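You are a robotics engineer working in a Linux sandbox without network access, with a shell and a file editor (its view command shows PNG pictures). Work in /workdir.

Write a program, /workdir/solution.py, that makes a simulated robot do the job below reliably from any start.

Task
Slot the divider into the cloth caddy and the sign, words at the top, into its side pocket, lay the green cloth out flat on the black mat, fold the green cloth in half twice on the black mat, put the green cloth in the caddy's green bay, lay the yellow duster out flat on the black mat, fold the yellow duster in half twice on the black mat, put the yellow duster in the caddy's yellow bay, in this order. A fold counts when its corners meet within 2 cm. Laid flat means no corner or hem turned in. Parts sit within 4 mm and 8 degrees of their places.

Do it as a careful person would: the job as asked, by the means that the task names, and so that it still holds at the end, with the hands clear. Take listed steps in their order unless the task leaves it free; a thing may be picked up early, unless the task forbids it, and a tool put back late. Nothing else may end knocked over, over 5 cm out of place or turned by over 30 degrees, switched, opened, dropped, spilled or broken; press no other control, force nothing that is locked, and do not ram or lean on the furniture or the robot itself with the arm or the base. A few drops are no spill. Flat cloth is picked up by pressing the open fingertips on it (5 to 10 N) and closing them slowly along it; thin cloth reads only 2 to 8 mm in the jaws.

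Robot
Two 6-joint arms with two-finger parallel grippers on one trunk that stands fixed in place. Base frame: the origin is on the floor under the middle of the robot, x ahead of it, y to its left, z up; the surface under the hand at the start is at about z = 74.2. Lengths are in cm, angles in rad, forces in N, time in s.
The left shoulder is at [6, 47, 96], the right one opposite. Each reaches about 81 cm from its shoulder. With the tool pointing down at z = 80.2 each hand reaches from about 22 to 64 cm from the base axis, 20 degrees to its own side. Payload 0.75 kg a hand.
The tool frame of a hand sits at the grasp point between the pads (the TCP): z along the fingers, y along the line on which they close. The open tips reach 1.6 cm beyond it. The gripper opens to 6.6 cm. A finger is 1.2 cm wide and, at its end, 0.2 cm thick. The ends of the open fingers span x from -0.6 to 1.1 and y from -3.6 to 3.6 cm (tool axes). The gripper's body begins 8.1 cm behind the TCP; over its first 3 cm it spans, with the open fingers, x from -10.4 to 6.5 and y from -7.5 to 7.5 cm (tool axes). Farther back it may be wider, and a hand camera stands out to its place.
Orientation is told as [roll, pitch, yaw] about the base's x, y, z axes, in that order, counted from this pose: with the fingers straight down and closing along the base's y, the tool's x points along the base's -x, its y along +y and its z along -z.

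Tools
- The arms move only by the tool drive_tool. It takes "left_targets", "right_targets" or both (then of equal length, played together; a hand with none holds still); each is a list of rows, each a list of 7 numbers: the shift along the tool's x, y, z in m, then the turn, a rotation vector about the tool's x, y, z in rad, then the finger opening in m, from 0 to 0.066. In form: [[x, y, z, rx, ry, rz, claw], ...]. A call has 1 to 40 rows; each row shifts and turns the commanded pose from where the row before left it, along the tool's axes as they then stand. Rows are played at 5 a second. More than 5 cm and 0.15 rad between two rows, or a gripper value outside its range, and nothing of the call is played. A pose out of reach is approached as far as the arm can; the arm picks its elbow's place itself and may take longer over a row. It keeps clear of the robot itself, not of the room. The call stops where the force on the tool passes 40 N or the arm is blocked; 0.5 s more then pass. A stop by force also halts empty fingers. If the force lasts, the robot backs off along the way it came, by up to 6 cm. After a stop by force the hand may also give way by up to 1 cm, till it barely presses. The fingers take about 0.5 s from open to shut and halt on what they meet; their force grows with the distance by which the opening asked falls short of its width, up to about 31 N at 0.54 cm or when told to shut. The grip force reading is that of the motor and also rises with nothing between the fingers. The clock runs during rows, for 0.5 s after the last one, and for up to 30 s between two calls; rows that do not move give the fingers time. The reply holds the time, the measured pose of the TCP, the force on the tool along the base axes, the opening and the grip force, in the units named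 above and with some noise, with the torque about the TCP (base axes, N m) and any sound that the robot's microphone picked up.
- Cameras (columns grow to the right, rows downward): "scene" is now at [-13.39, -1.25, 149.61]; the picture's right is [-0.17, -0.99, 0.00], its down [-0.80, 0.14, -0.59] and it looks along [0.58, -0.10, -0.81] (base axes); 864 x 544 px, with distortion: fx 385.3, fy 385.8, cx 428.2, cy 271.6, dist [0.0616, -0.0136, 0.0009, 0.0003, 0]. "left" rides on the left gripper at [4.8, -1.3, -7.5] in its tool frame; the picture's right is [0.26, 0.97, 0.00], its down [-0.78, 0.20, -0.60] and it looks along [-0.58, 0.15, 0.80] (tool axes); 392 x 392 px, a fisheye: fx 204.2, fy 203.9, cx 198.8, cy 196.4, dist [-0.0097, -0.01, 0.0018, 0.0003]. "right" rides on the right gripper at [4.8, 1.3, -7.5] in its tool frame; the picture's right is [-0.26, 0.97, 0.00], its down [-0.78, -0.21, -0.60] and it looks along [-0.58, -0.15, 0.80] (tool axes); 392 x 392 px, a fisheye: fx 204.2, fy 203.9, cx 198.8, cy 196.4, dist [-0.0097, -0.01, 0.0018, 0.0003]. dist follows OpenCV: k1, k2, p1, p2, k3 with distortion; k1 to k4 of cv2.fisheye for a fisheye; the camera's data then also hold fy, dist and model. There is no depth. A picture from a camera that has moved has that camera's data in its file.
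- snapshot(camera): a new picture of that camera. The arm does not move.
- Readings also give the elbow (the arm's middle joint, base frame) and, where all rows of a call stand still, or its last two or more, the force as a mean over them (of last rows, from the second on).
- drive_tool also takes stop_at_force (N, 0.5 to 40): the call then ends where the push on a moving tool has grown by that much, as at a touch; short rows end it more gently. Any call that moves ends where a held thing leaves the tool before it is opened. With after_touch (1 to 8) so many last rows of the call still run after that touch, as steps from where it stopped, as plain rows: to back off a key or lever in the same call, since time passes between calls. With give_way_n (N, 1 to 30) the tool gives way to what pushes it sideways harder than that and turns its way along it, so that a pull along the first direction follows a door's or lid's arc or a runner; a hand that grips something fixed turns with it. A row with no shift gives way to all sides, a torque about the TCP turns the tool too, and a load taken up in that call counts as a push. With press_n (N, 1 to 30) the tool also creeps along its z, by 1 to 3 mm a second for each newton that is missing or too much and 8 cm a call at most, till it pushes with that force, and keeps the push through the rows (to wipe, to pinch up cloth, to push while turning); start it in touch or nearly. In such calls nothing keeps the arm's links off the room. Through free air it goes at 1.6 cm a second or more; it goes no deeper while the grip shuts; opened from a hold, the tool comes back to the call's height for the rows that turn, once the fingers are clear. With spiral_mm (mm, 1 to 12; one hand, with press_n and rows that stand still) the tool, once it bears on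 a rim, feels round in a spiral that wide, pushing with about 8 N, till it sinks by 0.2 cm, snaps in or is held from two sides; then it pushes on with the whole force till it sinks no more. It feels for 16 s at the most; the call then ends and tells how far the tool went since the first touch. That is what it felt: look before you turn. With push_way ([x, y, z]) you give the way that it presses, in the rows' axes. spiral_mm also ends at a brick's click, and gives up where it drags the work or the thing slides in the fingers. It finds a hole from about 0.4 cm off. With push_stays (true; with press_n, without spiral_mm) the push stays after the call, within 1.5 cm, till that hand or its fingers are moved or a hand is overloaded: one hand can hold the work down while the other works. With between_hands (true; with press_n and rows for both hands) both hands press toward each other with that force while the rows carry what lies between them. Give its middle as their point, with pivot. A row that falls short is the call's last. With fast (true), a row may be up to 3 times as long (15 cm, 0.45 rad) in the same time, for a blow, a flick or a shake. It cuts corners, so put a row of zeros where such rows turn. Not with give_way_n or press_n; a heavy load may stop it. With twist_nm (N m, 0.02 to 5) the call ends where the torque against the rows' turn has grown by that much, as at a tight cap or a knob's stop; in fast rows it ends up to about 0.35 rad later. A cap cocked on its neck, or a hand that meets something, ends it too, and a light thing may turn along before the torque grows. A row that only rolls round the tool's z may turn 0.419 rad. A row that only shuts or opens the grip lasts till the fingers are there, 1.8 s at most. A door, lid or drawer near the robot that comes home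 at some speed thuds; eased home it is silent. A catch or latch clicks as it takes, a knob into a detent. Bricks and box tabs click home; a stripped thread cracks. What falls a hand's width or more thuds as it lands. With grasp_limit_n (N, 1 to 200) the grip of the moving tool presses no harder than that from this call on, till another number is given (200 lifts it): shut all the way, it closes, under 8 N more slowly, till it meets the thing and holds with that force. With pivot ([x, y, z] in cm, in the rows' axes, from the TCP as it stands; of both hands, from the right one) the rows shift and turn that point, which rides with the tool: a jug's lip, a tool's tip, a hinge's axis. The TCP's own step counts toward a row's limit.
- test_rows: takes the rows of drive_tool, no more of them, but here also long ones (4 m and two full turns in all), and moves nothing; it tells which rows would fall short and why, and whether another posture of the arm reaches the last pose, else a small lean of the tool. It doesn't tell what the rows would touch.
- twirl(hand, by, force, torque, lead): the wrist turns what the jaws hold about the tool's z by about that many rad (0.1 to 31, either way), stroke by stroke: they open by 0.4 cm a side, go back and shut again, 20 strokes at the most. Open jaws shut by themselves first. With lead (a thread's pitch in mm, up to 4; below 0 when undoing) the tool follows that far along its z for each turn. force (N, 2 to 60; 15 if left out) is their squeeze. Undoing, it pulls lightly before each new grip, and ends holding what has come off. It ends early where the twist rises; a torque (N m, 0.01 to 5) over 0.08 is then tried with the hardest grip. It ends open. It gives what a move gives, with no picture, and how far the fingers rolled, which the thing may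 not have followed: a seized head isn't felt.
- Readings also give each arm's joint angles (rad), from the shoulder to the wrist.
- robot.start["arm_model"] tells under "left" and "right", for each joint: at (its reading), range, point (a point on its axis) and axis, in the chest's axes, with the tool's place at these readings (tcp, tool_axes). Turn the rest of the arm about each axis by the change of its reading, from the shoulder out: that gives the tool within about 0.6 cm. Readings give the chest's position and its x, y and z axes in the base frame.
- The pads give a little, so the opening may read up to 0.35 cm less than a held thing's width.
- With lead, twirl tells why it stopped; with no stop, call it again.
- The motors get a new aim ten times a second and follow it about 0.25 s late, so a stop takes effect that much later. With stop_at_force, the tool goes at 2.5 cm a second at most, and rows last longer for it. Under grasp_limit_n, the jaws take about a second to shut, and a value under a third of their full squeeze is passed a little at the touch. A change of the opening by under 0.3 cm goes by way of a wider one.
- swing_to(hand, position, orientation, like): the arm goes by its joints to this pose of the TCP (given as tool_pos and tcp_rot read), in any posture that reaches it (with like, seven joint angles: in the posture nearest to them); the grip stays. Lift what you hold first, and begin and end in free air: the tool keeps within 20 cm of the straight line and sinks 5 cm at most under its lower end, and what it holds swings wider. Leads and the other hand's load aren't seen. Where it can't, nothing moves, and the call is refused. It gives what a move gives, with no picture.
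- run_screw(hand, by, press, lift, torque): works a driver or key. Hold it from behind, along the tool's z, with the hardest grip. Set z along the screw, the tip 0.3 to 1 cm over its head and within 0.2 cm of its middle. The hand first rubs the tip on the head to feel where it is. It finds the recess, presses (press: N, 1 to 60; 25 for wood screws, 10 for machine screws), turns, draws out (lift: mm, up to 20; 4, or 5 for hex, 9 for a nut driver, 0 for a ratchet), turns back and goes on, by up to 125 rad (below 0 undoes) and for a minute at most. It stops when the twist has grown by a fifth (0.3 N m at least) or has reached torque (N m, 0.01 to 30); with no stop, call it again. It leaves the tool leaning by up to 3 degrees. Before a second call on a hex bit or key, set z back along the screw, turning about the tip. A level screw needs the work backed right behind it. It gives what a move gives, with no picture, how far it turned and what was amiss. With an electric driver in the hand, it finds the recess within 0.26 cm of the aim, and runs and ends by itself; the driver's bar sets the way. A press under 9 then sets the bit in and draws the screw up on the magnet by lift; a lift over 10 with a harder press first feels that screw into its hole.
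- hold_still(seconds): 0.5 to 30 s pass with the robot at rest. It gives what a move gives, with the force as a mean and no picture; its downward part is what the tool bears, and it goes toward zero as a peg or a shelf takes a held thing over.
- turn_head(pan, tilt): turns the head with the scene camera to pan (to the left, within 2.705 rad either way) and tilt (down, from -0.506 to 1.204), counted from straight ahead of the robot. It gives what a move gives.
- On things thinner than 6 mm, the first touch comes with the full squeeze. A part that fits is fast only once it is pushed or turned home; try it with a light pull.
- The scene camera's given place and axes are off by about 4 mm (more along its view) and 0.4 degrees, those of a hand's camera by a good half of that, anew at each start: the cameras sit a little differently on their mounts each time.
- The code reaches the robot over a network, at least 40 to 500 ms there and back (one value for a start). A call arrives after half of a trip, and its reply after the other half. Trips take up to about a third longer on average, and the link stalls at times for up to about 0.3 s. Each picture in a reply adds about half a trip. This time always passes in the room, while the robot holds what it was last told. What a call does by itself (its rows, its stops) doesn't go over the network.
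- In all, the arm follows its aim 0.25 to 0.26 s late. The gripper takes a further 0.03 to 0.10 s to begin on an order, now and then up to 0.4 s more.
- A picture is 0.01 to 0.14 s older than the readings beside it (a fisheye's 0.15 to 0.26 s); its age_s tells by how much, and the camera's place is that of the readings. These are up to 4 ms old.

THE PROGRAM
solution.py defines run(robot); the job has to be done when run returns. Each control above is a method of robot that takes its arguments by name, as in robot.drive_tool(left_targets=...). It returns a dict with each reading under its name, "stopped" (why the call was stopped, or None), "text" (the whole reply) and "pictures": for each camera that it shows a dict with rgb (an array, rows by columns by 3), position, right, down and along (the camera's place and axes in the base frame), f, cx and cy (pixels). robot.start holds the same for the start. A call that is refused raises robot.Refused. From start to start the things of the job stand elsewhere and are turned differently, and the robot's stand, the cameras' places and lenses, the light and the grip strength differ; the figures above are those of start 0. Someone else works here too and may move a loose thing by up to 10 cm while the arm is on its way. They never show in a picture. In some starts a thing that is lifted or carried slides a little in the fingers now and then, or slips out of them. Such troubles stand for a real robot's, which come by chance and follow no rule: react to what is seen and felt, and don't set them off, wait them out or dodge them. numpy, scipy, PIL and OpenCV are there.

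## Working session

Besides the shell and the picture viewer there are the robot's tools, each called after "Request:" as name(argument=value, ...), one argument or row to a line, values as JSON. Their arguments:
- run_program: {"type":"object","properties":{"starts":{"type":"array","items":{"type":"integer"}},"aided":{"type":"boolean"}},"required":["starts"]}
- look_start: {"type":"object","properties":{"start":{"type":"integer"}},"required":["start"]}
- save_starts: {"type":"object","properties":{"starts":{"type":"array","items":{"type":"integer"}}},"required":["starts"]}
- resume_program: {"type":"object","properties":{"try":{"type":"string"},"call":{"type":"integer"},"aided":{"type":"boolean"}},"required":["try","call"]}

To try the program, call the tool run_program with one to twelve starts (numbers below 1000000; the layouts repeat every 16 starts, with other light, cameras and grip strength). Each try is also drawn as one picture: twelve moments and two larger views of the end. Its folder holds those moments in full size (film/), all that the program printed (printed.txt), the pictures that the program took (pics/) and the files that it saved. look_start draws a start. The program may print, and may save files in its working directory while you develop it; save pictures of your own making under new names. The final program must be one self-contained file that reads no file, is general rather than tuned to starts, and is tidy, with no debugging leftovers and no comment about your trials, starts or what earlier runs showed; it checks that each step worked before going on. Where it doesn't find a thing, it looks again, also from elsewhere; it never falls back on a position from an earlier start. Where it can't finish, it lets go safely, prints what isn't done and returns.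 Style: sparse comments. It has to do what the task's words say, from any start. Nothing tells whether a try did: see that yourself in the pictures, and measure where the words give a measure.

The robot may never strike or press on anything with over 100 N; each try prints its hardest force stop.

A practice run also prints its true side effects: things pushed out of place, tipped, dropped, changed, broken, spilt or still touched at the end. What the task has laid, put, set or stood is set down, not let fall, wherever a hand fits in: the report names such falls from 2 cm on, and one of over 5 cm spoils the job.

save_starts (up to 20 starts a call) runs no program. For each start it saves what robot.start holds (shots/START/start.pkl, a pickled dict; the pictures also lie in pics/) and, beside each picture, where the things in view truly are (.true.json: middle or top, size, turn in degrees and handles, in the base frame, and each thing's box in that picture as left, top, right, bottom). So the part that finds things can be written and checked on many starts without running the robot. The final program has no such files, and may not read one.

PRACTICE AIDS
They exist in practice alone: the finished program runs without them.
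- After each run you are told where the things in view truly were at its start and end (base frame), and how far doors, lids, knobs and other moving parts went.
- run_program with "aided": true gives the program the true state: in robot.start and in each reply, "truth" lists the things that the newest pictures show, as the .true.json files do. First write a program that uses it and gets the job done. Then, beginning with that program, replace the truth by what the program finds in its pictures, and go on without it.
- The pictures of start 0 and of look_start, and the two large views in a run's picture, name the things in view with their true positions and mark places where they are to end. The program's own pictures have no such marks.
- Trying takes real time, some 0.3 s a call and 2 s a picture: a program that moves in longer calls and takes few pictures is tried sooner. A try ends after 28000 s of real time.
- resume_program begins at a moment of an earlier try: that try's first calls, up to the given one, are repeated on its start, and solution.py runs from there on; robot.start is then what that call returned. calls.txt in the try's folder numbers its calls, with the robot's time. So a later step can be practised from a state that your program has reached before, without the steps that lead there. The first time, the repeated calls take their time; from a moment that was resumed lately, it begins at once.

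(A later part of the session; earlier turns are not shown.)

```bash
cd /workdir; cat src/c_arm.py; cat src/d_world.py
```

```text
SURFACE = 74.2
TIP = 1.6
OPEN = 6.6
ROW_TIME = 0.2
TRIM_LIMIT = np.array([3.0] * 3 + [0.15] * 3)


class Pose:
    """A rigid frame; for a hand also the finger opening and how hard it is to press down."""

    def __init__(self, pos, axes=np.eye(3), grip=None, push=0.0):
        self.pos, self.axes, self.grip, self.push = np.array(pos, float), np.array(axes, float), grip, push

    def __matmul__(self, other):
        if isinstance(other, Pose):
            return Pose(self.pos + self.axes @ other.pos, self.axes @ other.axes)
        return np.asarray(other, float) @ self.axes.T + self.pos

    def inverse(self):
        return Pose(-self.pos @ self.axes, self.axes.T)

    def shifted(self, by, grip=None):
        return Pose(self.pos + by, self.axes, self.grip if grip is None else grip)

    def raised(self, by, grip=None):
        return self.shifted(UP * by, grip)

    def opened(self, grip):
        return Pose(self.pos, self.axes, grip)

    def twisted(self, twist):
        return Pose(self.pos + twist[:3], turn(twist[3:]) @ self.axes, self.grip)

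    def twist_to(self, other):
        return np.r_[other.pos - self.pos, turn_of(other.axes @ self.axes.T)]

    @property
    def yaw(self):
        return angle_of(self.axes[:, 0])

    @property
    def facing(self):
        """Heading of a hand."""
        return angle_of(-left_of(self.axes[:, 1]))

    @property
    def tip(self):
        return self.pos + TIP * self.axes[:, 2]


def level(xy, z, yaw):
    return Pose(at(xy, z), turn(UP * yaw))


def hand_axes(yaw, lean=0.0, cant=0.0):
    """Fingers down and closing across the heading yaw; they lean towards that heading and cant to its left."""
    return turn(UP * yaw) @ turn([cant, 0, 0]) @ turn([0, -lean, 0]) @ POINT_DOWN


def tips_at(tip, axes, grip=None):
    return Pose(tip - TIP * axes[:, 2], axes, grip)


class Arm:
    """One arm: its reach, its command, and how its true pose differs from the read one."""

    SPREAD = np.r_[[0.04] * 6, [0.5, 0.5, 0.15], [0.2] * 3, [0.004] * 3]
    LOOSENESS = np.diag([0.08] * 3 + [0.003] * 3) ** 2
    FRICTION = np.array([4.0, 10.0, 5.5, 1.0, 1.0, 5.0]) / 1000
    STIFFNESS = np.array([2.4, 2.4, 2.7, 1.1, 1.1, 1.1]) * 1e4

    def __init__(self, name, start):
        self.name = name
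        model = start["arm_model"][name]
        points = np.array(model["point"]) + start["chest position"]
        self.shoulder = points[1]
        self.side = np.sign(self.shoulder[1])
        self.upper, self.fore = norm(points[3] - points[1]), norm(points[5] - points[3])
        self.hand = norm(np.array(model["tcp"]) + start["chest position"] - points[5])
        self.information, self.evidence = np.diag(self.SPREAD ** -2), np.zeros(len(self.SPREAD))
        self.offsets = self.evidence.copy()
        self.update(start)
        self.aim = self.sent = self.read.opened(min(self.width, OPEN))
        self.trim, self.lead = np.zeros(6), np.zeros(6)

    def update(self, reply):
        axes = Rotation.from_euler("xyz", reply[self.name + "_tcp_rot"]).as_matrix() @ POINT_DOWN
        self.read = Pose(reply[self.name + "_tool_pos"], axes)
        self.width = reply[self.name + "_grip_width"]
        self.force = np.array(reply.get(self.name + "_mean force", reply[self.name + "_force"]))

    def links(self, pose):
        wrist = pose.pos - self.hand * pose.axes[:, 2]
        span = wrist - self.shoulder
        out, far = unit(at(span, 0.0)), norm(span)
        rise = np.arcsin(span[2] / far) + np.arccos(
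            np.clip((self.upper ** 2 + far ** 2 - self.fore ** 2) / (2 * self.upper * far), -1, 1))
        return out, rise, self.shoulder + self.upper * (np.cos(rise) * out + np.sin(rise) * UP), wrist

    def roll(self, pose):
        """Angle of the last joint."""
        _, _, elbow, wrist = self.links(pose)
        hinge = unit(np.cross(wrist - elbow, pose.axes[:, 2]))
        return float(np.arctan2(hinge @ pose.axes[:, 0], hinge @ pose.axes[:, 1]))

    def slack(self, pose):
        """How far, in cm, the pose lies inside the arm's comfortable range."""
        out, rise, elbow, wrist = self.links(pose)
        fore, z = unit(wrist - elbow), pose.axes[:, 2]
        bend, hinge = np.arccos(np.clip(fore @ z, -1, 1)), unit(np.cross(fore, z))
        span = norm(wrist - self.shoulder)
        return float(min(self.upper + self.fore - 0.6 - span, span - 16, 12 * (rise - 0.19), 12 * (bend - 0.25),
                         12 * (2.1 - bend), 8 * (2.8 - abs(self.roll(pose))), 8 * (hinge @ np.cross(UP, out) - 0.2)))

    def error_basis(self, pose):
        """Twists of the tool (first nine) and its camera (all) per unit of each unknown offset."""
        out, _, elbow, wrist = self.links(pose)
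        across, fore, z = np.cross(UP, out), unit(wrist - elbow), pose.axes[:, 2]
        joints = ((UP, self.shoulder), (across, self.shoulder), (across, elbow), (fore, wrist),
                  (unit(np.cross(fore, z)), wrist), (z, wrist))
        lens = pose @ [4.8, -1.3 * self.side, -7.5]
        turns = [np.r_[np.cross(a, pose.pos - p), a] for a, p in joints + tuple((a, lens) for a in pose.axes.T)]
        shifts = [np.r_[a, 0, 0, 0] for a in (*np.eye(3), *pose.axes.T)]
        return np.array(turns[:6] + shifts + turns[6:]).T

    def error(self, read):
        return self.error_basis(read)[:, :9] @ self.offsets[:9]

    def learn(self, twist, covariance):
        basis, weight = self.error_basis(self.read), np.linalg.inv(covariance + self.LOOSENESS)
        self.information = self.information + basis.T @ weight @ basis
        self.evidence = self.evidence + basis.T @ weight @ twist
        self.offsets = np.linalg.solve(self.information, self.evidence)

    def to_read(self, pose):
        guess = pose.twisted(-self.error(pose))
        return pose.twisted(-self.error(guess))

    @property
    def pose(self):
        return self.read.twisted(self.error(self.read))

    @property
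    def goal(self):
        return self.aim.twisted(self.error(self.aim))

    def reaches(self, *poses, slack=0.0):
        error = self.error(poses[0]) if self.slack(poses[0]) > -6 else np.zeros(6)
        return all(self.slack(p.twisted(-error)) >= slack for p in poses)

    def reaching(self, tip, yaw, lean=0.0, cant=0.0, grip=None, slack=0.5):
        """Pose with the fingertips at tip, leaning and canted as little more than asked as the reach allows."""
        low = tip[2] < SURFACE + 5
        options = [(abs(l - lean) + 1.6 * abs(c - cant) + (l - lean) ** 2, l, c)
                   for l in lean + np.arange(-0.5, 1.3, 0.05) for c in cant + np.arange(-0.7, 0.75, 0.1)
                   if np.hypot(l, c) < (0.7 if low else 1.35)]
        error, best = self.error(tips_at(tip, hand_axes(yaw, lean, cant))), (-np.inf, None)
        for _, l, c in sorted(options):
            pose = tips_at(tip, hand_axes(yaw, l, c), grip)
            room = self.slack(pose.twisted(-error))
            if room >= slack:
                return pose
            best = max(best, (room, pose), key=lambda b: b[0])
        return best[1]

    def bearing(self, point):
        return angle_of(np.asarray(point)[:2] - self.shoulder[:2])

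    def between(self, a, b, share):
        """Pose on the way from a to b, turning the way that the last joint allows."""
        turning = wrap(angle_of(b.axes[:, 1]) - angle_of(a.axes[:, 1]))
        if abs(turning) > 1.0 and min(-a.axes[2, 2], -b.axes[2, 2]) > 0.4:
            expected = self.roll(a) - self.roll(b) + wrap(self.bearing(b.pos) - self.bearing(a.pos))
            turning = expected + wrap(turning - expected)
        rest = turn_of(turn(-UP * turning) @ b.axes @ a.axes.T)
        return Pose(a.pos + share * (b.pos - a.pos), turn(UP * turning * share) @ turn(rest * share) @ a.axes,
                    a.grip + share * (b.grip - a.grip)), abs(turning) + norm(rest)

    def overcome(self, twist, pose):
        """Leads each joint's command by its friction, the way that it is to move."""
        jacobian = self.error_basis(pose)[:, :6]
        if pose.push:
            # the joints are wound up so that the fingertips press straight down and do not skid
            self.lead = np.zeros(6)
            return jacobian @ (jacobian[2] * -pose.push / self.STIFFNESS)
        step = np.linalg.solve(jacobian, twist)
        self.lead = np.clip(self.lead + 5 * np.sign(step) * np.maximum(np.abs(step) - 3e-4, 0), -self.FRICTION, self.FRICTION)
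        return jacobian @ self.lead

    def row_to(self, pose):
        command = pose.twisted(self.trim + self.overcome(self.aim.twist_to(pose), pose))
        shift, spin = (command.pos - self.sent.pos) @ self.sent.axes, turn_of(self.sent.axes.T @ command.axes)
        shift, spin = shift * min(1.0, 4.95 / max(norm(shift), 1e-9)), spin * min(1.0, 0.148 / max(norm(spin), 1e-9))
        self.aim, self.sent = pose, self.sent @ Pose(shift, turn(spin))
        return [float(v) for v in (*(shift / 100), *spin, np.clip(pose.grip, 0, OPEN) / 100)]

    def resume(self, sent):
        self.sent, self.aim = sent, self.read.opened(self.aim.grip)

    def body(self, grip):
        """Points on the outside of the hand, in the tool's frame."""
        fingers = [[x, side * (grip / 2 + y), z] for side in (-1, 1) for z, wide, thick in
                   ((TIP, 0.6, 0.2), (0, 0.8, 1.0), (-1.5, 1.0, 1.8), (-3, 1.3, 3.2), (-4.5, 1.8, 4.2), (-6.5, 2.0, 4.2))
                   for x in (-wide, wide) for y in (0, thick)]
        rail = [[x, y, z] for x in (-3.5, 3.5) for y in np.linspace(-7.5, 7.5, 7) for z in (-8.1, -11.5)]
        camera = [[x, y - 1.3 * self.side, z] for x in (3.5, 6.5) for y in (-1.4, 1.4) for z in (-6.4, -9)]
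        bracket = [[x, y, z] for x in (-7, -10.6) for y in (-3, 0, 3) for z in (-8.1, -11, -14)]
        wrist = [[x, y, z] for x in (-3, 3) for y in (-3.5, 3.5) for z in (-15, -19, -23)]
        return np.array(fingers + rail + camera + bracket + wrist)


class Rig:
    """Moves both arms in true coordinates."""

    def __init__(self, robot):
        self.robot = robot
        self.left, self.right = Arm("left", robot.start), Arm("right", robot.start)
        self.arms = (self.left, self.right)
        self.reply = robot.start

    def other(self, arm):
        return self.right if arm is self.left else self.left

    def note(self, reply):
        self.reply = reply
        for arm in self.arms:
            arm.update(reply)

    def play(self, paths, **options):
        """Plays lists of read poses as rows; gives the reason if it was stopped."""
        first, count, skip = 0, max(len(p) for p in paths.values()), 0
        while first < count:
            rows, trails = {}, {}
            for arm, path in paths.items():
                rows[arm.name + "_targets"], trails[arm] = [], [(arm.sent, arm.aim)]
                for pose in path[first:first + 40]:
                    rows[arm.name + "_targets"].append(arm.row_to(pose))
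                    trails[arm].append((arm.sent, arm.aim))
            self.note(self.robot.drive_tool(**rows, **options))
            stopped, played = self.reply["stopped"], min(count - first, 40)
            short = re.findall(r"(\w+) hand out of reach.*?row (\d+)", self.reply["text"])
            ends = re.findall(r"row (\d+)", stopped or "")[:1] or [number for _, number in short]
            row = min([played] + [max(int(number), 1) for number in ends])
            for arm, trail in trails.items():
                arm.sent, arm.aim = trail[row]
                if stopped and "row's line" in stopped:
                    way = unit(arm.sent.pos - trail[row - 1][0].pos)
                    arm.resume(arm.sent.shifted(way * ((arm.read.pos - arm.sent.pos) @ way)))
                elif stopped or arm.name in dict(short):
                    arm.resume(arm.read)
                elif "press_n" in options:
                    way = arm.sent.axes @ options["push_way"]
                    arm.resume(arm.sent.shifted(way * ((arm.read.pos - arm.sent.pos) @ way + 0.4)))
            if stopped:
                return stopped
            # a row that falls short ends the call; the rest of the way is taken up a little farther on
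            skip += row < played
            first = min(first + row + skip, count - 1) if row < played else first + row
        return None

    def press(self, paths, force, **options):
        """Plays the paths while the hands press down."""
        way = unit(sum(-UP @ arm.sent.axes for arm in paths))
        return self.play(paths, press_n=force, push_way=[float(v) for v in way], **options)

    def move(self, paths, speed=20.0, grip_speed=12.0, rest=0, **options):
        """Moves hands together through equally many true poses; speed (cm/s) may be given per leg."""
        paths = {arm: [p] if isinstance(p, Pose) else list(p) for arm, p in paths.items()}
        legs = max(len(p) for p in paths.values())
        steps = {arm: [arm.aim] for arm in paths}
        for leg, pace in enumerate(np.broadcast_to(speed, legs)):
            ends, count = {}, 1
            for arm, path in paths.items():
                a, b = steps[arm][-1], arm.to_read(path[min(leg, len(path) - 1)])
                ends[arm] = a, b.opened(a.grip if b.grip is None else b.grip)
                count = max(count, norm(b.pos - a.pos) / (pace * ROW_TIME), arm.between(*ends[arm], 0)[1] / 0.13,
                            abs(ends[arm][1].grip - a.grip) / (grip_speed * ROW_TIME))
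            count = int(np.ceil(count))
            for arm, (a, b) in ends.items():
                steps[arm] += [arm.between(a, b, k / count)[0] for k in range(1, count + 1)]
        return self.play({arm: s[1:] + [s[-1]] * rest for arm, s in steps.items()}, **options)

    def settle(self, *arms, within=0.2, angle=0.025, rounds=3, weights=(1, 1, 1)):
        """Trims the command in free air until the hands rest where they are aimed."""
        for _ in range(rounds):
            paths = {}
            for arm in arms:
                miss = arm.read.twist_to(arm.aim)
                if norm(miss[:3] * weights) > within or norm(miss[3:]) > angle:
                    miss *= min(0.8, 1.5 / max(norm(miss[:3]), 1e-6), 0.1 / max(norm(miss[3:]), 1e-6))
                    arm.trim = np.clip(arm.trim + miss, -TRIM_LIMIT, TRIM_LIMIT)
                    arm.overcome(miss, arm.aim)
                    paths[arm] = [arm.aim] * 2
            if not paths or self.play(paths):
                break

    def grip(self, openings, speed=12.0, rest=1, **options):
        count = max(int(np.ceil(abs(o - arm.aim.grip) / (speed * ROW_TIME))) for arm, o in openings.items())
        return self.play({arm: [arm.aim.opened(g) for g in np.r_[np.linspace(arm.aim.grip, o, count + 1)[1:], [o] * rest]]
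                          for arm, o in openings.items()}, **options)

    def parked(self, arm):
        return Pose(at(arm.shoulder + [21, -3 * arm.side, 0], SURFACE + 28), hand_axes(0.0), OPEN)

    def park(self, *arms):
        paths = {}
        for arm in arms or self.arms:
            here, home = arm.goal, self.parked(arm)
            if norm(here.pos - home.pos) > 3:
                inward = unit(at(arm.shoulder - here.pos, 0.0))
                rise = max(SURFACE + 16 - here.pos[2], 0.0)
                paths[arm] = [here.raised(rise / 2), here.shifted(UP * rise + inward * rise / 3), home]
        if paths:
            self.move(paths, 22)


MAT_SIZE = (39.0, 37.0)
TRAY_SIZE = (37.64, 18.64, 4.0)
TRAY_FLOOR = 0.2
BAY_SIZE = 17.4
BAY_OFFSET = {GREEN: -9.6, YELLOW: 9.62}
LABEL_SIZE = (3.96, 10.97)
POCKET, POCKET_SIZE = np.array([0, -10.31, 1.4]), (5.76, 2.0, 2.8)
FINGER = ((1.9, -0.9, 0.9, 0.5), (-2.5, -1.3, 1.5, 2.6), (-3.5, -1.5, 2.3, 4.5), (-6, -2.2, 2.3, 5), (-9, -2.5, 2.0, 5))


class Trouble(Exception):
    pass


def blobs(mask, least):
    """Connected regions of at least so many pixels, largest first."""
    count, labels, stats, _ = cv2.connectedComponentsWithStats(mask.astype(np.uint8), connectivity=4)
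    order = 1 + np.argsort(-stats[1:, cv2.CC_STAT_AREA])
    return [labels == k for k in order[:12] if stats[k, cv2.CC_STAT_AREA] >= least]


def disc(radius):
    return cv2.getStructuringElement(cv2.MORPH_ELLIPSE, (2 * int(radius) + 1,) * 2)


def morph(mask, operation, radius):
    return cv2.morphologyEx(mask.astype(np.uint8), operation, disc(radius)) > 0


def finger_mask(view, tool, width):
    mask = np.zeros(view.rgb.shape[:2], np.uint8)
    for side in (-1, 1):
        rings = np.array([[[x, side * (width / 2 + y), z] for x, y in ((x0, -0.15), (x1, -0.15), (x1, y1), (x0, y1))]
                          for z, x0, x1, y1 in FINGER])
        for a, b in zip(rings, rings[1:]):
            for t in np.arange(4) / 4:
                corners = np.vstack([a + (b - a) * t, a + (b - a) * (t + 0.25)])
                cv2.fillConvexPoly(mask, cv2.convexHull(view.project(tool @ corners).astype(np.int32)), 1)
    rows, columns = np.indices(mask.shape)
    return (mask > 0) | (np.hypot(columns - view.centre[0], rows - view.centre[1]) > view.focal[0]) | (
        rows > view.centre[1] + 0.75 * view.focal[1])


class Plan:
    """A top-down grid over the table."""

    def __init__(self, low, high, step):
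        self.low, self.step = np.array(low, float), step
        self.xy = np.stack(np.meshgrid(*(np.arange(a, b, step) for a, b in zip(low, high)), indexing="ij"), -1)

    def classes(self, view, z):
        pixels = view.project(at(self.xy, z)).astype(np.float32)
        return cv2.remap(view.classes, pixels, None, cv2.INTER_NEAREST, borderMode=cv2.BORDER_CONSTANT)

    def cell(self, xy):
        return (np.asarray(xy)[..., :2] - self.low) / self.step

    def value(self, grid, xy, outside=0.0):
        return sample(grid.astype(np.float32), self.cell(xy)[..., ::-1], outside)

    def fill(self, polygon):
        mask = np.zeros(self.xy.shape[:2], np.uint8)
        cv2.fillPoly(mask, [np.round(self.cell(polygon)[:, ::-1] * 8).astype(np.int32)], 1, shift=3)
        return mask > 0

    def distance(self, mask):
        return cv2.distanceTransform((~mask).astype(np.uint8), cv2.DIST_L2, 5) * self.step


def rectangle(pose, size, margin=0.0):
    return (pose @ at(np.array([[-1, -1], [1, -1], [1, 1], [-1, 1]]) * (np.array(size[:2]) / 2 + margin), 0.0))[:, :2]


def box_distance(points, pose, size):
    beyond = np.abs(pose.inverse() @ points) - np.asarray(size) / 2
    return float((np.linalg.norm(np.maximum(beyond, 0), axis=-1) + np.minimum(beyond.max(-1), 0)).min())


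def planar(pose, x):
    return pose.twisted(np.r_[x[0], x[1], 0, 0, 0, x[2]])


def mat_edges():
    return Edges.rectangle(np.zeros(3), MAT_SIZE, DARK, TABLE, 0.7)


def caddy_edges(eye):
    labels = [Edges.rectangle([x, 0, 0.26], LABEL_SIZE, colour, WHITE, 0.5) for colour, x in BAY_OFFSET.items()]
    return Edges(Edges.silhouette(np.array([0, 0, 1.82]), TRAY_SIZE, eye, WHITE, TABLE | DARK, 0.6, foot=0.05),
                 Edges.silhouette(POCKET, POCKET_SIZE, eye, WHITE, TABLE, 0.4, foot=0.05), *labels)


class World:
    """Cameras and the things that stay: table, mat and caddy."""

    def __init__(self, rig):
        self.rig, self.robot = rig, rig.robot
        self.plan = Plan((12, -85), (92, 85), 0.25)
        self.balance = {}
        self.head_error = np.zeros(6)
        self.mat = self.caddy = self.table = self.edge = self.gaze = None
        self.fitted = []

    def view(self, camera):
        view = View(self.robot.snapshot(camera=camera)["pictures"][camera])
        colour = table_colour(view.rgb)
        self.balance[camera] = self.balance.get(camera, TABLE_COLOUR) if colour is None else colour
        view.balance = self.balance[camera]
        view.classes = classify(view.rgb, view.balance)
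        return view

    def overview(self):
        view = self.view("scene")
        view.pos, view.axes = view.pos + self.head_error[:3], turn(self.head_error[3:]) @ view.axes
        return view

    def landmarks(self, eye):
        parts = [(mat_edges(), self.mat), (caddy_edges(self.caddy.inverse() @ eye), self.caddy)]
        parts += [(plate.edges(self.caddy @ plate.seat, eye, 0.6), self.caddy @ plate.seat) for plate in self.fitted[:1]]
        return Edges(*(edges.moved(pose.pos, pose.axes) for edges, pose in parts))

    def caddy_gap(self, points):
        """Clearance of points from the caddy's walls and its pocket."""
        x, y, z = TRAY_SIZE
        walls = [((0, k * (y / 2 - 0.3)), (x, 0.6, z)) for k in (-1, 1)] + [((k * (x / 2 - 0.3), 0), (0.6, y, z)) for k in (-1, 1)]
        gaps = [box_distance(points, self.caddy @ level(xy, 1.8, 0.0), size) for xy, size in walls]
        return min(gaps + [box_distance(points, self.caddy @ Pose(POCKET), POCKET_SIZE)])

    def bay(self, colour):
        return self.caddy @ Pose([BAY_OFFSET[colour], 0, TRAY_FLOOR])

    def on_mat(self, outline, margin=0.0):
        return (np.abs(self.mat.inverse() @ at(outline.points, SURFACE))[:, :2] < np.array(MAT_SIZE) / 2 + margin).all()

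    def glance(self, pan, tilt):
        self.rig.note(self.robot.turn_head(pan=self.gaze[0] + pan, tilt=min(self.gaze[1] + tilt, 1.2)))

    def survey(self):
        for self.gaze in ((0.0, 0.9), (0.0, 1.05), (0.3, 0.85), (-0.3, 0.85)):
            self.glance(0.0, 0.0)
            if self.find_fixtures(self.view("scene")):
                return
        raise Trouble("the mat and the caddy were not found")

    def find_fixtures(self, view):
        plan = self.plan
        classes = plan.classes(view, SURFACE)
        blue = blobs(morph(classes == TABLE, cv2.MORPH_OPEN, 2), 1500)
        if not blue:
            return False
        top = cv2.boxPoints(cv2.minAreaRect(plan.xy[np.any(blue, 0)].astype(np.float32)))
        self.table = plan.fill(top)
        self.edge = plan.xy[self.table & (np.abs(plan.xy[..., 1]) < 15), 0].min()
        dark = blobs(morph(morph(self.table & (classes == DARK), cv2.MORPH_CLOSE, 2), cv2.MORPH_OPEN, 4), 9000)
        caddy = self.spot_caddy(view)
        if not dark or caddy is None:
            return False
        centre, _, degrees = cv2.minAreaRect(plan.xy[dark[0]].astype(np.float32))
        mat = level(centre, SURFACE, caddy.yaw + wrap(np.radians(degrees) - caddy.yaw, np.pi / 2))
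        x, fitted, _ = fit_edges(view, lambda x: mat_edges(), lambda x: lambda p: view.project(planar(mat, x) @ p),
                                 np.zeros(3), [1, 1, 0.05], (8, 4, 2))
        mat, own = planar(mat, x), (mat_edges(), caddy_edges(caddy.inverse() @ view.pos))

        def projector(x):
            # the caddy's points are told from the mat's by their height
            return lambda p: view.project(np.where(p[:, 2:] < -50, planar(mat, x[6:9]) @ (p + 100 * UP), planar(caddy, x[9:]) @ p),
                                          view.pos + x[:3], turn(x[3:6]) @ view.axes)

        both = Edges(own[0].moved(-100 * UP, np.eye(3)), own[1])
        x, fitted, _ = fit_edges(view, lambda x: both, projector, np.zeros(12),
                                 np.r_[[0.8] * 3, [0.012] * 3, [3, 3, 0.1] * 2], (4, 3, 2, 2))
        self.head_error, self.mat, self.caddy = x[:6], planar(mat, x[6:9]), planar(caddy, x[9:])
        return fitted > 0.5 * len(both.points)

    def spot_caddy(self, view):
        plan = self.plan
        white = blobs(morph(self.table & (plan.classes(view, SURFACE + 2) == WHITE), cv2.MORPH_OPEN, 1), 3000)
        classes = plan.classes(view, SURFACE + TRAY_FLOOR)
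        for region in white:
            inside = plan.fill(cv2.convexHull(plan.xy[region].astype(np.float32))[:, 0])
            labels = [blobs(inside & (classes == colour), 200) for colour in (GREEN, YELLOW)]
            if all(labels):
                green, yellow = (plan.xy[found[0]].mean(0) for found in labels)
                return level((green + yellow) / 2, SURFACE, angle_of(yellow - green))
        return None

    def track_caddy(self, view):
        """Follows the caddy in an overview, in case it was moved."""
        edges = caddy_edges(self.caddy.inverse() @ view.pos)
        best = None
        for guess in (self.caddy, self.spot_caddy(view)):
            if guess is not None:
                x, fitted, _ = fit_edges(view, lambda x: edges, lambda x: lambda p: view.project(planar(guess, x) @ p),
                                         np.zeros(3), [2, 2, 0.1], (8, 4, 2, 2))
                if best is None or fitted > best[0] + 10:
                    best = fitted, planar(guess, x)
        change = self.caddy.twist_to(best[1])
        if best[0] > 70 and (norm(change[:3]) > 0.25 or abs(change[5]) > 0.012):
            self.caddy = best[1]

    def close_up(self, arm, rough=False, learn=True):
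        """A picture from a hand, placed by the mat and the caddy where they show."""
        view = self.view(arm.name)
        view.unmasked = view.classes.copy()
        view.classes[finger_mask(view, arm.read, arm.width)] = 0
        mount = arm.read.inverse() @ Pose(view.pos, view.axes)
        basis = arm.error_basis(arm.read)
        expected = basis @ arm.offsets

        def camera(x):
            return arm.read.twisted(x) @ mount

        def projector(x):
            lens = camera(x)
            return lambda p: view.project(p, lens.pos, lens.axes)

        edges = self.landmarks(camera(expected).pos)
        spread, reaches = ([1.5] * 3 + [0.12] * 3, (32, 20, 12, 6, 3, 2, 2)) if rough else ([1.0] * 3 + [0.04] * 3, (9, 5, 3, 2, 2))
        x, view.fitted, covariance = fit_edges(view, lambda x: edges, projector, expected, spread, reaches)
        view.surprise = x - expected
        plausible = rough or (norm(view.surprise[:3]) < 1.0 and norm(view.surprise[3:]) < 0.05)
        if view.fitted < (90 if rough else 40) or not plausible:
            x, view.fitted = expected, 0
        elif learn and view.fitted >= 90:
            arm.learn(x, covariance / 12)
        lens = camera(x)
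        view.pos, view.axes = lens.pos, lens.axes
        view.tool = arm.pose.twisted(x - basis @ arm.offsets)
        return view

    def calibrate(self):
        rig, mat = self.rig, self.mat.pos
        for arm in rig.arms:
            inward = -arm.side * np.pi / 2
            stations = [(mat[0] - 12, 12, 21, 0.6, 0.15), (mat[0] - 12, 13, 14, 1.0, 0.0), (mat[0] + 4, 19, 15, 0.9, 0.3),
                        (mat[0] - 9, 6, 15, 0.55, 0.4), (mat[0] - 10, 16, 16, 0.15, 0.0)]
            seen = 0
            for x, aside, height, facing, lean in stations:
                pose = Pose([x, mat[1] + arm.side * aside, SURFACE + height], hand_axes(facing * inward, lean), OPEN)
                while not arm.reaches(pose, slack=0.5):
                    pose = pose.shifted(unit(at(arm.shoulder - pose.pos, 0.0)))
                rig.move({arm: pose}, rest=1)
                seen += self.close_up(arm, rough=seen < 3).fitted > 0
            rig.park(arm)
            if seen < 2:
                raise Trouble(f"the {arm.name} hand's camera did not find the mat")
```

```bash
cd /workdir; for s in 112 123 116; do echo "== $s"; grep -n -E "^M|pinched|!|LOOK" runs/089_start$s/log.txt | cut -c1-230 | head -48; done
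```

```text
== 112
2:M divider 26 37.8 (array([48.37, -4.76, 76.7 ]), 82, array([0., 0., 1.])) {'centre': [49.1, -4.4, 76.7], 'yaw': -99.0, 'tilt': 0}
17:M divider 62 94.1 (array([ 47.26, -36.44,  77.04]), 90, array([-0.  , -0.03,  1.  ])) {'centre': [48.1, -35.9, 76.9], 'yaw': -90.0, 'tilt': 0}
19:M sign 63 94.1 (array([ 39.18, -11.5 ,  77.7 ]), 67, array([0., 0., 1.])) {'centre': [39.9, -11.1, 77.7], 'yaw': -113.0, 'tilt': 0}
28:M sign 87 134.4 (array([ 47.29, -46.76,  77.97]), 0, array([-0.,  0.,  1.])) {'centre': [48.1, -46.4, 77.9], 'yaw': 180.0, 'tilt': 0}
29:M PLATES 134.4
30:M CYCLE 0 [] {'vbite': 3.2, 'top': 0, 'tow': 13, 'tcant': 0.4, 'scforce': 5}
31:LOOK 89 t 138.0 wall 115 held [] area 0.24 (0.19, [[39.5, 33.0, 74.5], [32.6, 26.1, 74.3], [31.8, 15.7, 74.4], [36.8, 34.6, 78.0]])
35:   pinched left 0.34 at [32.45 14.87] [ 0.21  0.33 -0.11] [-1.7  4.1 16.6] 153.5
36:LOOK 100 t 164.5 wall 163 held ['left'] area 0.49 (0.48, [[38.2, -3.5, 74.7], [36.2, 7.8, 75.5], [36.8, 33.3, 77.2], [44.3, 17.7, 74.3]])
39:   pinched right 0.4 at [41.37 -0.78] [-0.59  0.63  0.27] [-0.7  2.3 14.5] 178.4
44:LOOK 115 t 194.1 wall 238 held ['left', 'right'] area 0.58 (0.5, [[49.7, -23.5, 77.2], [38.9, -8.2, 75.1], [52.7, 13.8, 76.3], [33.9, -4.2, 74.5]])
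48:   pinched right 0.71 at [34.15 -3.47] [ 0.41 -0.1   0.27] [ 3.1  2.3 13.1] 216.6
51:LOOK 133 t 242.3 wall 354 held [] area 0.61 (0.6, [[32.6, -13.4, 74.5], [47.7, -12.9, 74.5], [61.1, 7.3, 76.3], [56.9, -17.3, 75.9]])
57:   pinched left 0.37 at [ 33.46 -14.16] [0.92 0.25 0.36] [ 1.6 -4.1 13.6] 260.1
58:   pinched right 0.28 at [ 55.91 -18.15] [-0.09  0.53  0.24] [ 4.8  5.2 13. ] 260.1
63:LOOK 153 t 284.2 wall 427 held [] area 1.0 (1.0, [[30.2, 9.5, 74.8], [57.4, 9.1, 74.5], [56.9, -18.7, 75.0], [29.3, -17.7, 75.1]])
66:M g flat0 153 t284 open 1.00 sides [27.2 27.2 27.8 27.6] z [0.6 0.3 0.8 0.9] box [28.2 28.6] at [-4.3  2.1]
67:M   short [0.58 0.38 1.22 0.8 ]
73:   pinched left 0.4 at [43.03  7.06] [-0.14 -0.11  0.1 ] [-0.7 -1.1 12.8] 307.8
74:   pinched right 0.34 at [ 42.34 -16.74] [-0.44 -0.34  0.28] [ 0.3  1.3 10.6] 307.8
75:LOOK 176 t 326.2 wall 527 held [] area 0.38 (0.25, [[34.1, -16.7, 75.6], [34.5, -16.9, 74.9], [39.1, -37.0, 81.8], [35.8, -39.1, 81.3]])
77:M g f1 176 t326 WORST 3.9 [-0.4  0.2  0.7] [3.3 2.1 0.5] box [17.2 32.7] at [-11.8 -20.9]
79:M   AGAIN
81:   pinched right 1.8 at [ 46.5 -43.5] [ 0.07  0.11 -0.13] [1.  0.  6.7] 359.0
82:   ! 186 368.5 ['heard: thud']
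83:LOOK 190 t 380.9 wall 691 held [] area 0.36 (0.22, [[27.8, -19.3, 74.6], [30.9, -19.8, 74.5], [43.9, -37.6, 85.1], [36.1, -39.7, 82.4]])
86:   pinched right 1.52 at [ 35.25 -24.5 ] [ 0.12 -0.1   0.62] [ 0.  -1.4 13.8] 396.1
87:LOOK 204 t 418.4 wall 791 held [] area 0.31 (0.23, [[37.3, -17.2, 74.6], [34.4, -16.1, 75.0], [35.9, -39.2, 81.8], [30.8, -36.9, 81.0]])
90:   pinched right 1.33 at [ 43.25 -39.5 ] [ 0.21  0.27 -0.19] [ 0.2  0.9 12. ] 436.6
91:LOOK 219 t 459.6 wall 879 held [] area 0.39 (0.26, [[35.7, -22.5, 74.5], [34.5, -20.5, 75.4], [35.1, -41.5, 83.0], [29.8, -37.8, 82.5]])
94:   pinched right 1.49 at [ 27.  -29.5] [0.38 0.22 0.56] [-0.3 -0.7 13.2] 474.8
95:LOOK 233 t 493.2 wall 969 held [] area 0.39 (0.21, [[39.6, -24.4, 74.8], [34.1, -22.2, 74.5], [35.2, -39.5, 82.1], [31.9, -40.1, 82.1]])
98:   pinched right 1.92 at [ 35.5  -33.25] [0.16 0.26 0.78] [ 1.8  0.  14.1] 507.7
99:LOOK 247 t 531.8 wall 1069 held [] area 0.35 (0.22, [[37.7, -20.9, 75.0], [32.3, -20.9, 74.5], [35.5, -41.4, 81.0], [31.2, -40.6, 80.2]])
102:   ! 254 544.5 ['stopped in row 4 (right hand): the held thing left the tool; the commanded pose is now the measured one']
103:   pinched right 1.36 at [ 34.25 -27.5 ] [-0.45 -0.13  1.55] [-1.5 -1.1  1.4] 550.8
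104:   ! 260 558.9 ['right hand out of reach, approached as far as the arm can: row 1 (row 1: the arm is stretched; short by 2.7 cm and 0.07 rad)']
105:LOOK 267 t 571.1 wall 1182 held [] area 0.35 (0.19, [[40.3, -23.4, 74.5], [29.2, -22.9, 74.7], [37.6, -36.7, 83.7], [32.1, -36.8, 84.0]])
108:   pinched right 0.31 at [ 43.25 -42.5 ] [-0.1   0.48 -0.27] [2.  1.7 8.7] 591.9
109:LOOK 282 t 615.0 wall 1271 held [] area 0.32 (0.21, [[37.0, -23.0, 74.5], [30.2, -22.6, 74.7], [38.9, -37.3, 82.5], [33.8, -38.5, 81.8]])
112:   pinched right 0.71 at [ 36.  -33.5] [0.08 0.11 0.86] [-0.6 -0.5  7.6] 635.6
113:LOOK 296 t 653.9 wall 1367 held [] area 0.37 (0.22, [[39.6, -21.2, 75.6], [29.0, -24.2, 74.6], [40.3, -35.9, 82.6], [33.2, -36.3, 81.5]])
116:   pinched right 1.55 at [ 30.5 -32.5] [-0.05 -0.12 -0.11] [ 0.1 -1.4 14.1] 668.0
117:LOOK 309 t 686.5 wall 1450 held [] area 0.35 (0.23, [[42.2, -23.6, 74.5], [30.0, -22.8, 74.8], [38.7, -37.5, 83.2], [32.2, -37.0, 83.0]])
120:   pinched right 0.4 at [ 45.25 -41.75] [-0.07  0.23 -0.28] [1.1 2.  8.4] 708.1
121:LOOK 324 t 725.7 wall 1541 held [] area 0.48 (0.28, [[36.3, -24.6, 74.5], [33.7, -19.5, 74.6], [35.9, -40.2, 83.9], [31.3, -40.4, 84.3]])
124:   pinched right 1.12 at [ 36.75 -33.5 ] [0.29 0.21 0.8 ] [-1.2  0.9 11.8] 741.1
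125:LOOK 338 t 759.4 wall 1622 held [] area 0.37 (0.25, [[36.4, -22.5, 74.8], [33.7, -21.2, 75.1], [34.1, -40.0, 83.7], [31.3, -38.0, 82.9]])
== 123
2:M divider 26 41.6 (array([44.6 , -0.28, 76.7 ]), 89, array([0., 0., 1.])) {'centre': [44.3, -0.7, 76.7], 'yaw': -91.0, 'tilt': 0}
11:M divider 49 84.0 (array([ 48.35, -35.66,  77.  ]), 90, array([ 0.  , -0.02,  1.  ])) {'centre': [48.1, -36.0, 76.9], 'yaw': -90.0, 'tilt': 0}
13:M sign 50 84.0 (array([ 54.84, -16.56,  77.7 ]), 106, array([0., 0., 1.])) {'centre': [54.5, -16.9, 77.7], 'yaw': -75.0, 'tilt': 0}
22:M sign 74 134.3 (array([ 48.39, -45.97,  77.88]), 0, array([-0.01, -0.02,  1.  ])) {'centre': [48.0, -46.3, 77.9], 'yaw': 180.0, 'tilt': 0}
23:M PLATES 134.3
24:M CYCLE 0 [1, 0] {'vbite': 4.2, 'top': 10, 'tow': 9, 'tcant': 0.4, 'scforce': 5}
25:LOOK 76 t 138.2 wall 109 held [] area 0.24 (0.18, [[42.5, 36.0, 74.4], [34.8, 30.4, 74.3], [31.6, 21.8, 74.3], [40.4, 38.1, 77.6]])
29:   pinched left 0.3 at [32.78 21.38] [-0.09 -0.12  0.09] [-0.6  0.7  9.8] 163.9
30:LOOK 86 t 174.8 wall 182 held ['left'] area 0.42 (0.4, [[41.5, -2.2, 74.5], [48.1, 8.2, 74.5], [37.0, 32.2, 78.2], [46.5, 14.6, 74.4]])
33:   pinched right 0.38 at [42.84 -0.74] [-0.51  0.32  0.16] [ 3.2  6.6 13.6] 202.2
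38:LOOK 102 t 217.8 wall 307 held ['left', 'right'] area 0.44 (0.39, [[51.7, -24.1, 75.6], [39.2, -7.4, 74.5], [52.0, 14.0, 77.3], [35.9, -5.1, 74.5]])
41:   pinched left 0.35 at [37.18 -5.87] [0.74 0.42 0.41] [ 2.7 -2.4 15.5] 240.8
45:LOOK 120 t 264.1 wall 414 held [] area 0.81 (0.79, [[64.0, -16.1, 75.1], [43.9, -20.9, 74.5], [32.4, 4.1, 74.7], [58.4, 8.5, 75.3]])
53:   pinched left 0.86 at [32.91  2.93] [0.31 0.07 0.37] [ 2.  -0.8 14. ] 289.8
54:   pinched right 0.43 at [ 43.65 -19.49] [0.05 0.17 0.3 ] [0.4 0.2 9.9] 289.8
57:LOOK 137 t 311.2 wall 514 held [] area 1.02 (1.0, [[58.1, -19.6, 74.5], [30.6, -19.1, 75.3], [30.4, 8.2, 75.1], [57.9, 8.1, 75.4]])
60:M g flat0 137 t311 open 1.00 sides [27.7 27.5 27.3 27.5] z [0.3 1.1 0.9 1.2] box [28.2 28.8] at [-3.5  0.9]
61:M   short [0.9  0.8  0.55 0.35]
67:   pinched left 0.38 at [44.6   6.55] [-0.35  0.01  0.35] [-1.9 -0.2 13. ] 339.4
68:   pinched right 0.73 at [ 44.6 -17.3] [-0.08  0.01  0.3 ] [-1.8  0.  11.6] 339.4
69:LOOK 159 t 358.4 wall 627 held [] area 0.45 (0.27, [[35.8, -40.4, 82.0], [34.1, -40.0, 81.4], [36.0, -16.9, 75.6], [36.3, -17.3, 74.5]])
71:M g f1 159 t358 WORST 1.8 [-0.3  0.4  1.1] [ 1.7 -0.4  0.6] box [18.2 33.6] at [-12.2 -22.2]
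73:M   AGAIN
75:   pinched right 1.38 at [ 46.25 -36.5 ] [0.02 0.79 0.14] [ 2.3  4.1 12.3] 376.6
76:LOOK 173 t 394.1 wall 715 held [] area 0.5 (0.32, [[34.8, -41.8, 83.1], [32.5, -39.8, 81.8], [34.5, -15.8, 74.7], [32.7, -18.3, 74.5]])
80:   pinched right 1.3 at [ 38.25 -20.5 ] [ 0.27 -0.21  0.38] [-1.3 -1.1 13.9] 418.2
81:LOOK 188 t 436.7 wall 829 held [] area 0.62 (0.33, [[34.3, -42.5, 83.6], [31.2, -40.9, 82.1], [34.0, -16.6, 74.8], [33.1, -19.3, 74.5]])
85:   pinched right 1.84 at [ 47.25 -39.5 ] [ 0.48  0.04 -0.01] [ 3.7 -1.5  7.7] 473.4
86:LOOK 202 t 495.2 wall 967 held [] area 0.36 (0.21, [[32.7, -42.9, 83.6], [31.6, -41.3, 82.3], [28.8, -23.9, 74.5], [30.6, -22.5, 74.5]])
89:   ! 208 506.9 ['stopped in row 3 (right hand): the force on the tool passed its limit at 40 N (the readings are from after the stop); the commanded pose is now the measured one']
90:M   mishap 208 stopped in row 3 (right hand): the force on the tool passed 
91:LOOK 212 t 513.7 wall 1032 held [] area 0.36 (0.2, [[28.7, -41.9, 82.8], [28.7, -40.8, 81.7], [28.5, -24.9, 74.5], [30.3, -23.5, 74.4]])
94:   ! 218 524.9 ['stopped in row 3 (right hand): the force on the tool passed its limit at 40 N (the readings are from after the stop); the commanded pose is now the measured one']
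95:M   mishap 218 stopped in row 3 (right hand): the force on the tool passed 
96:LOOK 222 t 530.9 wall 1092 held [] area 0.34 (0.2, [[30.0, -40.4, 82.3], [29.8, -39.4, 81.4], [28.8, -24.5, 74.5], [30.7, -22.7, 74.5]])
99:   pinched right 1.13 at [ 47.75 -44.  ] [-0.44 -0.02  0.32] [-9.4  0.3 15.9] 545.7
100:LOOK 236 t 563.8 wall 1180 held [] area 0.47 (0.29, [[34.2, -43.0, 83.6], [33.1, -42.9, 82.9], [30.2, -19.0, 75.2], [31.0, -19.7, 74.5]])
103:   pinched right 1.49 at [ 37.25 -25.5 ] [-0.3   0.08  0.47] [-2.5  1.8 14.7] 581.1
104:LOOK 250 t 598.8 wall 1294 held [] area 0.61 (0.29, [[29.9, -43.1, 84.6], [29.7, -41.8, 83.0], [28.0, -18.3, 74.6], [31.4, -22.0, 74.5]])
108:   pinched right 0.97 at [ 42.   -36.75] [-0.08  0.24  0.15] [1.8 2.4 8. ] 613.5
109:LOOK 263 t 631.8 wall 1386 held [] area 0.48 (0.24, [[32.1, -41.1, 82.9], [31.8, -42.5, 82.9], [31.3, -24.9, 74.5], [36.8, -17.4, 74.5]])
112:   ! 269 643.1 ['stopped in row 5 (right hand): the held thing left the tool; the commanded pose is now the measured one']
113:   pinched right 0.92 at [ 40.75 -44.75] [-1.46 -0.43 -0.25] [-1.2  1.7 17.7] 648.8
114:LOOK 278 t 666.5 wall 1479 held [] area 0.4 (0.26, [[31.3, -39.4, 83.0], [30.4, -41.3, 82.5], [34.8, -19.2, 74.5], [33.0, -18.5, 74.7]])
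117:   pinched right 1.27 at [ 30.75 -27.25] [-0.09 -0.12 -0.26] [-0.2  4.6  9.1] 681.7
118:LOOK 292 t 699.1 wall 1613 held [] area 0.36 (0.23, [[31.0, -40.7, 82.7], [29.3, -42.2, 83.5], [33.5, -20.5, 74.9], [36.5, -18.2, 74.5]])
121:   pinched right 1.11 at [ 36.   -22.75] [ 0.39 -0.74  0.92] [ 0.  -3.2 15.9] 715.7
122:LOOK 307 t 733.2 wall 1720 held [] area 0.36 (0.24, [[30.2, -41.5, 82.5], [29.2, -41.6, 82.6], [34.2, -18.1, 74.6], [36.0, -18.1, 75.1]])
== 116
2:M divider 26 47.0 (array([50.41, -5.11, 76.7 ]), 78, array([0., 0., 1.])) {'centre': [50.3, -5.5, 76.7], 'yaw': -102.0, 'tilt': 0}
11:M divider 52 98.2 (array([ 48.24, -35.58,  76.95]), 90, array([ 0.  , -0.02,  1.  ])) {'centre': [48.1, -36.0, 76.9], 'yaw': -90.0, 'tilt': 0}
13:M sign 53 98.2 (array([ 47.92, -19.25,  77.7 ]), 59, array([0., 0., 1.])) {'centre': [47.7, -19.6, 77.7], 'yaw': -121.0, 'tilt': 0}
22:M sign 77 146.0 (array([ 48.31, -45.9 ,  78.02]), 0, array([-0.01, -0.02,  1.  ])) {'centre': [48.1, -46.4, 77.9], 'yaw': 180.0, 'tilt': 0}
23:M PLATES 146.0
24:M CYCLE 0 [0, 1] {'vbite': 3.2, 'top': 10, 'tow': 9, 'tcant': 0.4, 'scforce': 5}
25:LOOK 79 t 151.1 wall 115 held [] area 0.23 (0.2, [[44.0, 34.7, 75.1], [35.5, 30.0, 74.3], [30.8, 21.4, 74.3], [45.0, 33.8, 75.9]])
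29:   pinched left 0.44 at [31.53 20.59] [ 0.1  -0.06  0.13] [ 1.6 -2.   9.7] 166.8
30:LOOK 89 t 178.4 wall 167 held ['left'] area 0.38 (0.36, [[35.9, -1.5, 74.5], [42.6, 6.5, 75.9], [36.3, 31.9, 75.3], [40.3, 16.0, 74.2]])
33:   pinched right 0.71 at [37.39 -0.26] [-0.47  0.21  0.37] [-2.3 -1.1 10.6] 204.3
39:LOOK 105 t 222.9 wall 295 held ['left', 'right'] area 0.44 (0.38, [[51.5, -24.5, 75.4], [53.3, -10.2, 74.9], [50.6, 14.9, 74.2], [37.1, -4.1, 74.5]])
42:   pinched left 0.35 at [38.16 -4.99] [0.55 0.26 0.45] [ 4.1 -3.1 14.5] 244.2
46:LOOK 124 t 268.8 wall 393 held [] area 0.87 (0.84, [[62.0, -16.3, 76.5], [38.5, -19.5, 74.5], [32.3, 7.4, 74.7], [58.4, 8.6, 75.4]])
53:   ! 131 284.1 ['stopped in row 8 (left hand): the held thing left the tool; the commanded pose is now the measured one']
54:   pinched left 0.37 at [32.42  6.11] [ 0.08 -0.02  0.38] [ 1.2 -1.7 11.1] 293.9
55:   pinched right 0.39 at [ 38.08 -17.97] [-0.22  0.04  0.32] [ 2.3  0.5 12.1] 293.9
58:LOOK 142 t 315.6 wall 481 held [] area 1.02 (1.0, [[56.7, -20.5, 74.5], [29.2, -18.2, 74.5], [30.7, 8.9, 75.1], [58.0, 7.1, 75.5]])
61:M g flat0 142 t315 open 1.00 sides [27.6 27.6 27.1 27.4] z [0.3 0.3 0.9 1.3] box [28.2 28.8] at [-4.1  0.8]
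62:M   short [0.71 0.61 0.51 0.64]
68:   pinched left 0.39 at [44.39  6.48] [-0.34  0.17  0.35] [ 2.6 -2.8 13.1] 348.4
69:   pinched right 0.46 at [ 42.91 -17.28] [-0.38 -0.17  0.32] [ 0.6  0.2 12.9] 348.4
70:LOOK 165 t 368.9 wall 588 held [] area 0.52 (0.51, [[30.3, -18.4, 74.6], [30.2, -18.0, 75.1], [29.9, 9.1, 75.6], [30.6, 9.3, 74.5]])
72:M g f1 165 t368 WORST 1.3 [-0.7 -0.2  1.1] [-0.1  0.4  0.5] box [15.4 28.3] at [-17.5   2. ]
74:M   cross 0 0 [-0.4 14. ]
75:M   leans [0.55, 0.0] [31.7 -5.5] [42.1 -5.2]
81:M   bar 43.204504822614034 0.35 -4.0
82:LOOK 192 t 427.0 wall 729 held [] area 0.29 (0.28, [[30.0, -0.4, 75.8], [31.5, 0.7, 76.1], [31.7, 2.3, 74.5], [30.1, 0.2, 75.1]])
84:M g f2 192 t427 XY 3.2 3d 3.4 [-1.6 -2.1  0.6] [-1.7 -2.7  1.3] [-0.2 -1.6  1.6] box [15.7 16. ] at [-16.9   7.2]
87:M g f2h 194 t431 XY 3.2 3d 3.4 [-1.6 -2.1  0.6] [-1.7 -2.7  1.3] [-0.2 -1.6  1.6] box [15.5 15.6] at [-16.9   7.2]
88:M   OP 0
90:   pinched right 0.87 at [46.2  -9.72] [-0.64  1.14  0.39] [ 5.6  1.3 11.5] 446.1
91:M   vertex 0.81 1.7
92:LOOK 212 t 466.7 wall 793 held [] area 0.31 (0.3, [[33.0, -6.8, 75.4], [34.2, -5.4, 75.9], [37.9, -1.4, 74.5], [36.4, -4.5, 76.5]])
94:M g f2 212 t466 XY 7.3 3d 7.3 [-4.9 -5.4  0.9] [-3.7 -4.   1.4] [-1.5 -3.1  2. ] box [16.3 18.1] at [-12.3   2. ]
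97:M   AGAIN
100:   pinched left 0.35 at [39.54 -1.35] [-0.07 -0.21  0.59] [ 0.5  0.3 12.9] 485.6
101:LOOK 224 t 496.8 wall 840 held ['left'] area 0.4 (0.4, [[45.4, 10.0, 74.5], [43.8, 12.8, 74.4], [37.0, 32.0, 76.5], [35.3, 34.2, 77.5]])
104:   pinched right 0.92 at [33.43  5.71] [0.23 0.2  0.71] [-2.6 -6.2 13.3] 513.0
107:LOOK 239 t 537.4 wall 912 held [] area 0.47 (0.43, [[50.7, -14.0, 74.5], [43.7, -13.2, 74.5], [59.5, 8.2, 75.6], [58.3, 11.0, 75.7]])
111:   pinched left 0.62 at [47.62  5.07] [0.22 0.19 0.6 ] [-1.4  2.  10.6] 557.3
112:LOOK 249 t 569.0 wall 959 held ['left'] area 0.39 (0.37, [[32.2, 7.0, 76.2], [41.8, 4.4, 75.6], [30.8, 22.6, 74.3], [37.3, 24.6, 74.4]])
115:   pinched right 0.39 at [45.37  6.88] [-0.77  0.57  0.89] [-0.9  1.5 12.9] 590.7
119:LOOK 266 t 615.6 wall 1043 held [] area 0.71 (0.67, [[34.9, -7.4, 74.7], [58.2, -21.4, 75.5], [45.0, 1.1, 75.0], [49.2, 15.6, 74.3]])
127:   pinched left 0.39 at [48.36 15.  ] [ 0.18 -0.14  0.08] [ 0.6 -0.3 11.5] 635.4
128:   pinched right 0.39 at [35.6  -5.85] [ 0.74 -0.16  0.41] [ 1.3 -0.3 12.8] 635.4
132:LOOK 285 t 660.1 wall 1105 held [] area 1.01 (1.0, [[29.5, -18.4, 74.7], [56.7, -19.4, 74.5], [57.3, 8.5, 74.8], [29.6, 8.8, 74.5]])
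135:M g flat0 285 t660 open 1.00 sides [27.2 27.2 27.9 27.7] z [0.5 0.3 0.6 0.3] box [28.2 28.5] at [-4.4  1.4]
136:M   short [0.8  0.75 0.25 0.5 ]
```

```bash
cd /workdir; ls runs/089_start112/pics | head -400 | tr '\n' ' ' | cut -c1-1500; echo; sed -n 168,178p runs/089_start112/calls.txt | cut -c1-400; ls runs/089_start112/ | grep -E "^d1[67]"; ls runs/089_start112/film
```

```text
000_left.json 000_left.png 000_right.json 000_right.png 000_scene.json 000_scene.png 003_scene.json 003_scene.png 005_left.json 005_left.png 008_left.json 008_left.png 010_left.json 010_left.png 012_left.json 012_left.png 015_left.json 015_left.png 019_right.json 019_right.png 021_right.json 021_right.png 024_right.json 024_right.png 026_right.json 026_right.png 029_right.json 029_right.png 031_scene.json 031_scene.png 037_right.json 037_right.png 046_right.json 046_right.png 049_scene.json 049_scene.png 050_right.json 050_right.png 061_right.json 061_right.png 063_scene.json 063_scene.png 064_right.json 064_right.png 070_right.json 070_right.png 075_scene.json 075_scene.png 076_scene.json 076_scene.png 081_right.json 081_right.png 088_right.json 088_right.png 091_scene.json 091_scene.png 092_right.json 092_right.png 100_right.json 100_right.png 105_scene.json 105_scene.png 107_scene.json 107_scene.png 109_left.json 109_left.png 121_scene.json 121_scene.png 123_right.json 123_right.png 139_scene.json 139_scene.png 143_right.json 143_right.png 160_scene.json 160_scene.png 162_left.json 162_left.png 163_right.json 163_right.png 183_scene.json 183_scene.png 185_left.json 185_left.png 186_right.json 186_right.png 200_scene.json 200_scene.png 204_scene.json 204_scene.png 207_scene.json 207_scene.png 209_right.json 209_right.png 223_scene.json 223_scene.png 225_right.json 225_right.png 238_scene.json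 238_scene.png 240_right.json 240_right.png 254_scene.json 254_scene.png 256_right.

168 309.2 s drive_tool
169 309.4 s snapshot
170 312.2 s drive_tool
171 315.0 s drive_tool
172 319.6 s drive_tool
173 319.9 s snapshot
174 322.5 s drive_tool
175 326.2 s drive_tool
176 326.4 s snapshot
177 330.1 s drive_tool
178 330.4 s snapshot
d169_21_nip1.png
d173_22_laid1.png
d176_23_look.png
00_0s.png
01_62s.png
02_146s.png
03_256s.png
04_381s.png
05_532s.png
06_654s.png
07_855s.png
08_969s.png
09_1076s.png
10_1210s.png
11_1277s.png
```

```bash
cd /workdir; python - <<'E'
import cv2,glob,numpy as np
ims=[]
for s in (112,123):
    d=f'runs/089_start{s}/'
    a=sorted(glob.glob(d+'d*_laid1.png'))[0]
    n=int(a.split('/')[-1][1:4])
    lk=sorted(glob.glob(d+f'd{n+3:03d}*_look.png'))[0]
    sc=sorted(glob.glob(d+'pics/*_scene.png'))
    print(a,lk)
    ims.append(np.hstack([cv2.imread(sorted(glob.glob(d+'d*_nip1.png'))[0]),cv2.imread(a),cv2.imread(lk)[:320,:320]]))
cv2.imwrite('v/a.png',cv2.resize(np.vstack(ims),None,fx=1.5,fy=1.5))
E
```

```text
runs/089_start112/d173_22_laid1.png runs/089_start112/d176_23_look.png
runs/089_start123/d156_20_laid1.png runs/089_start123/d159_21_look.png
```

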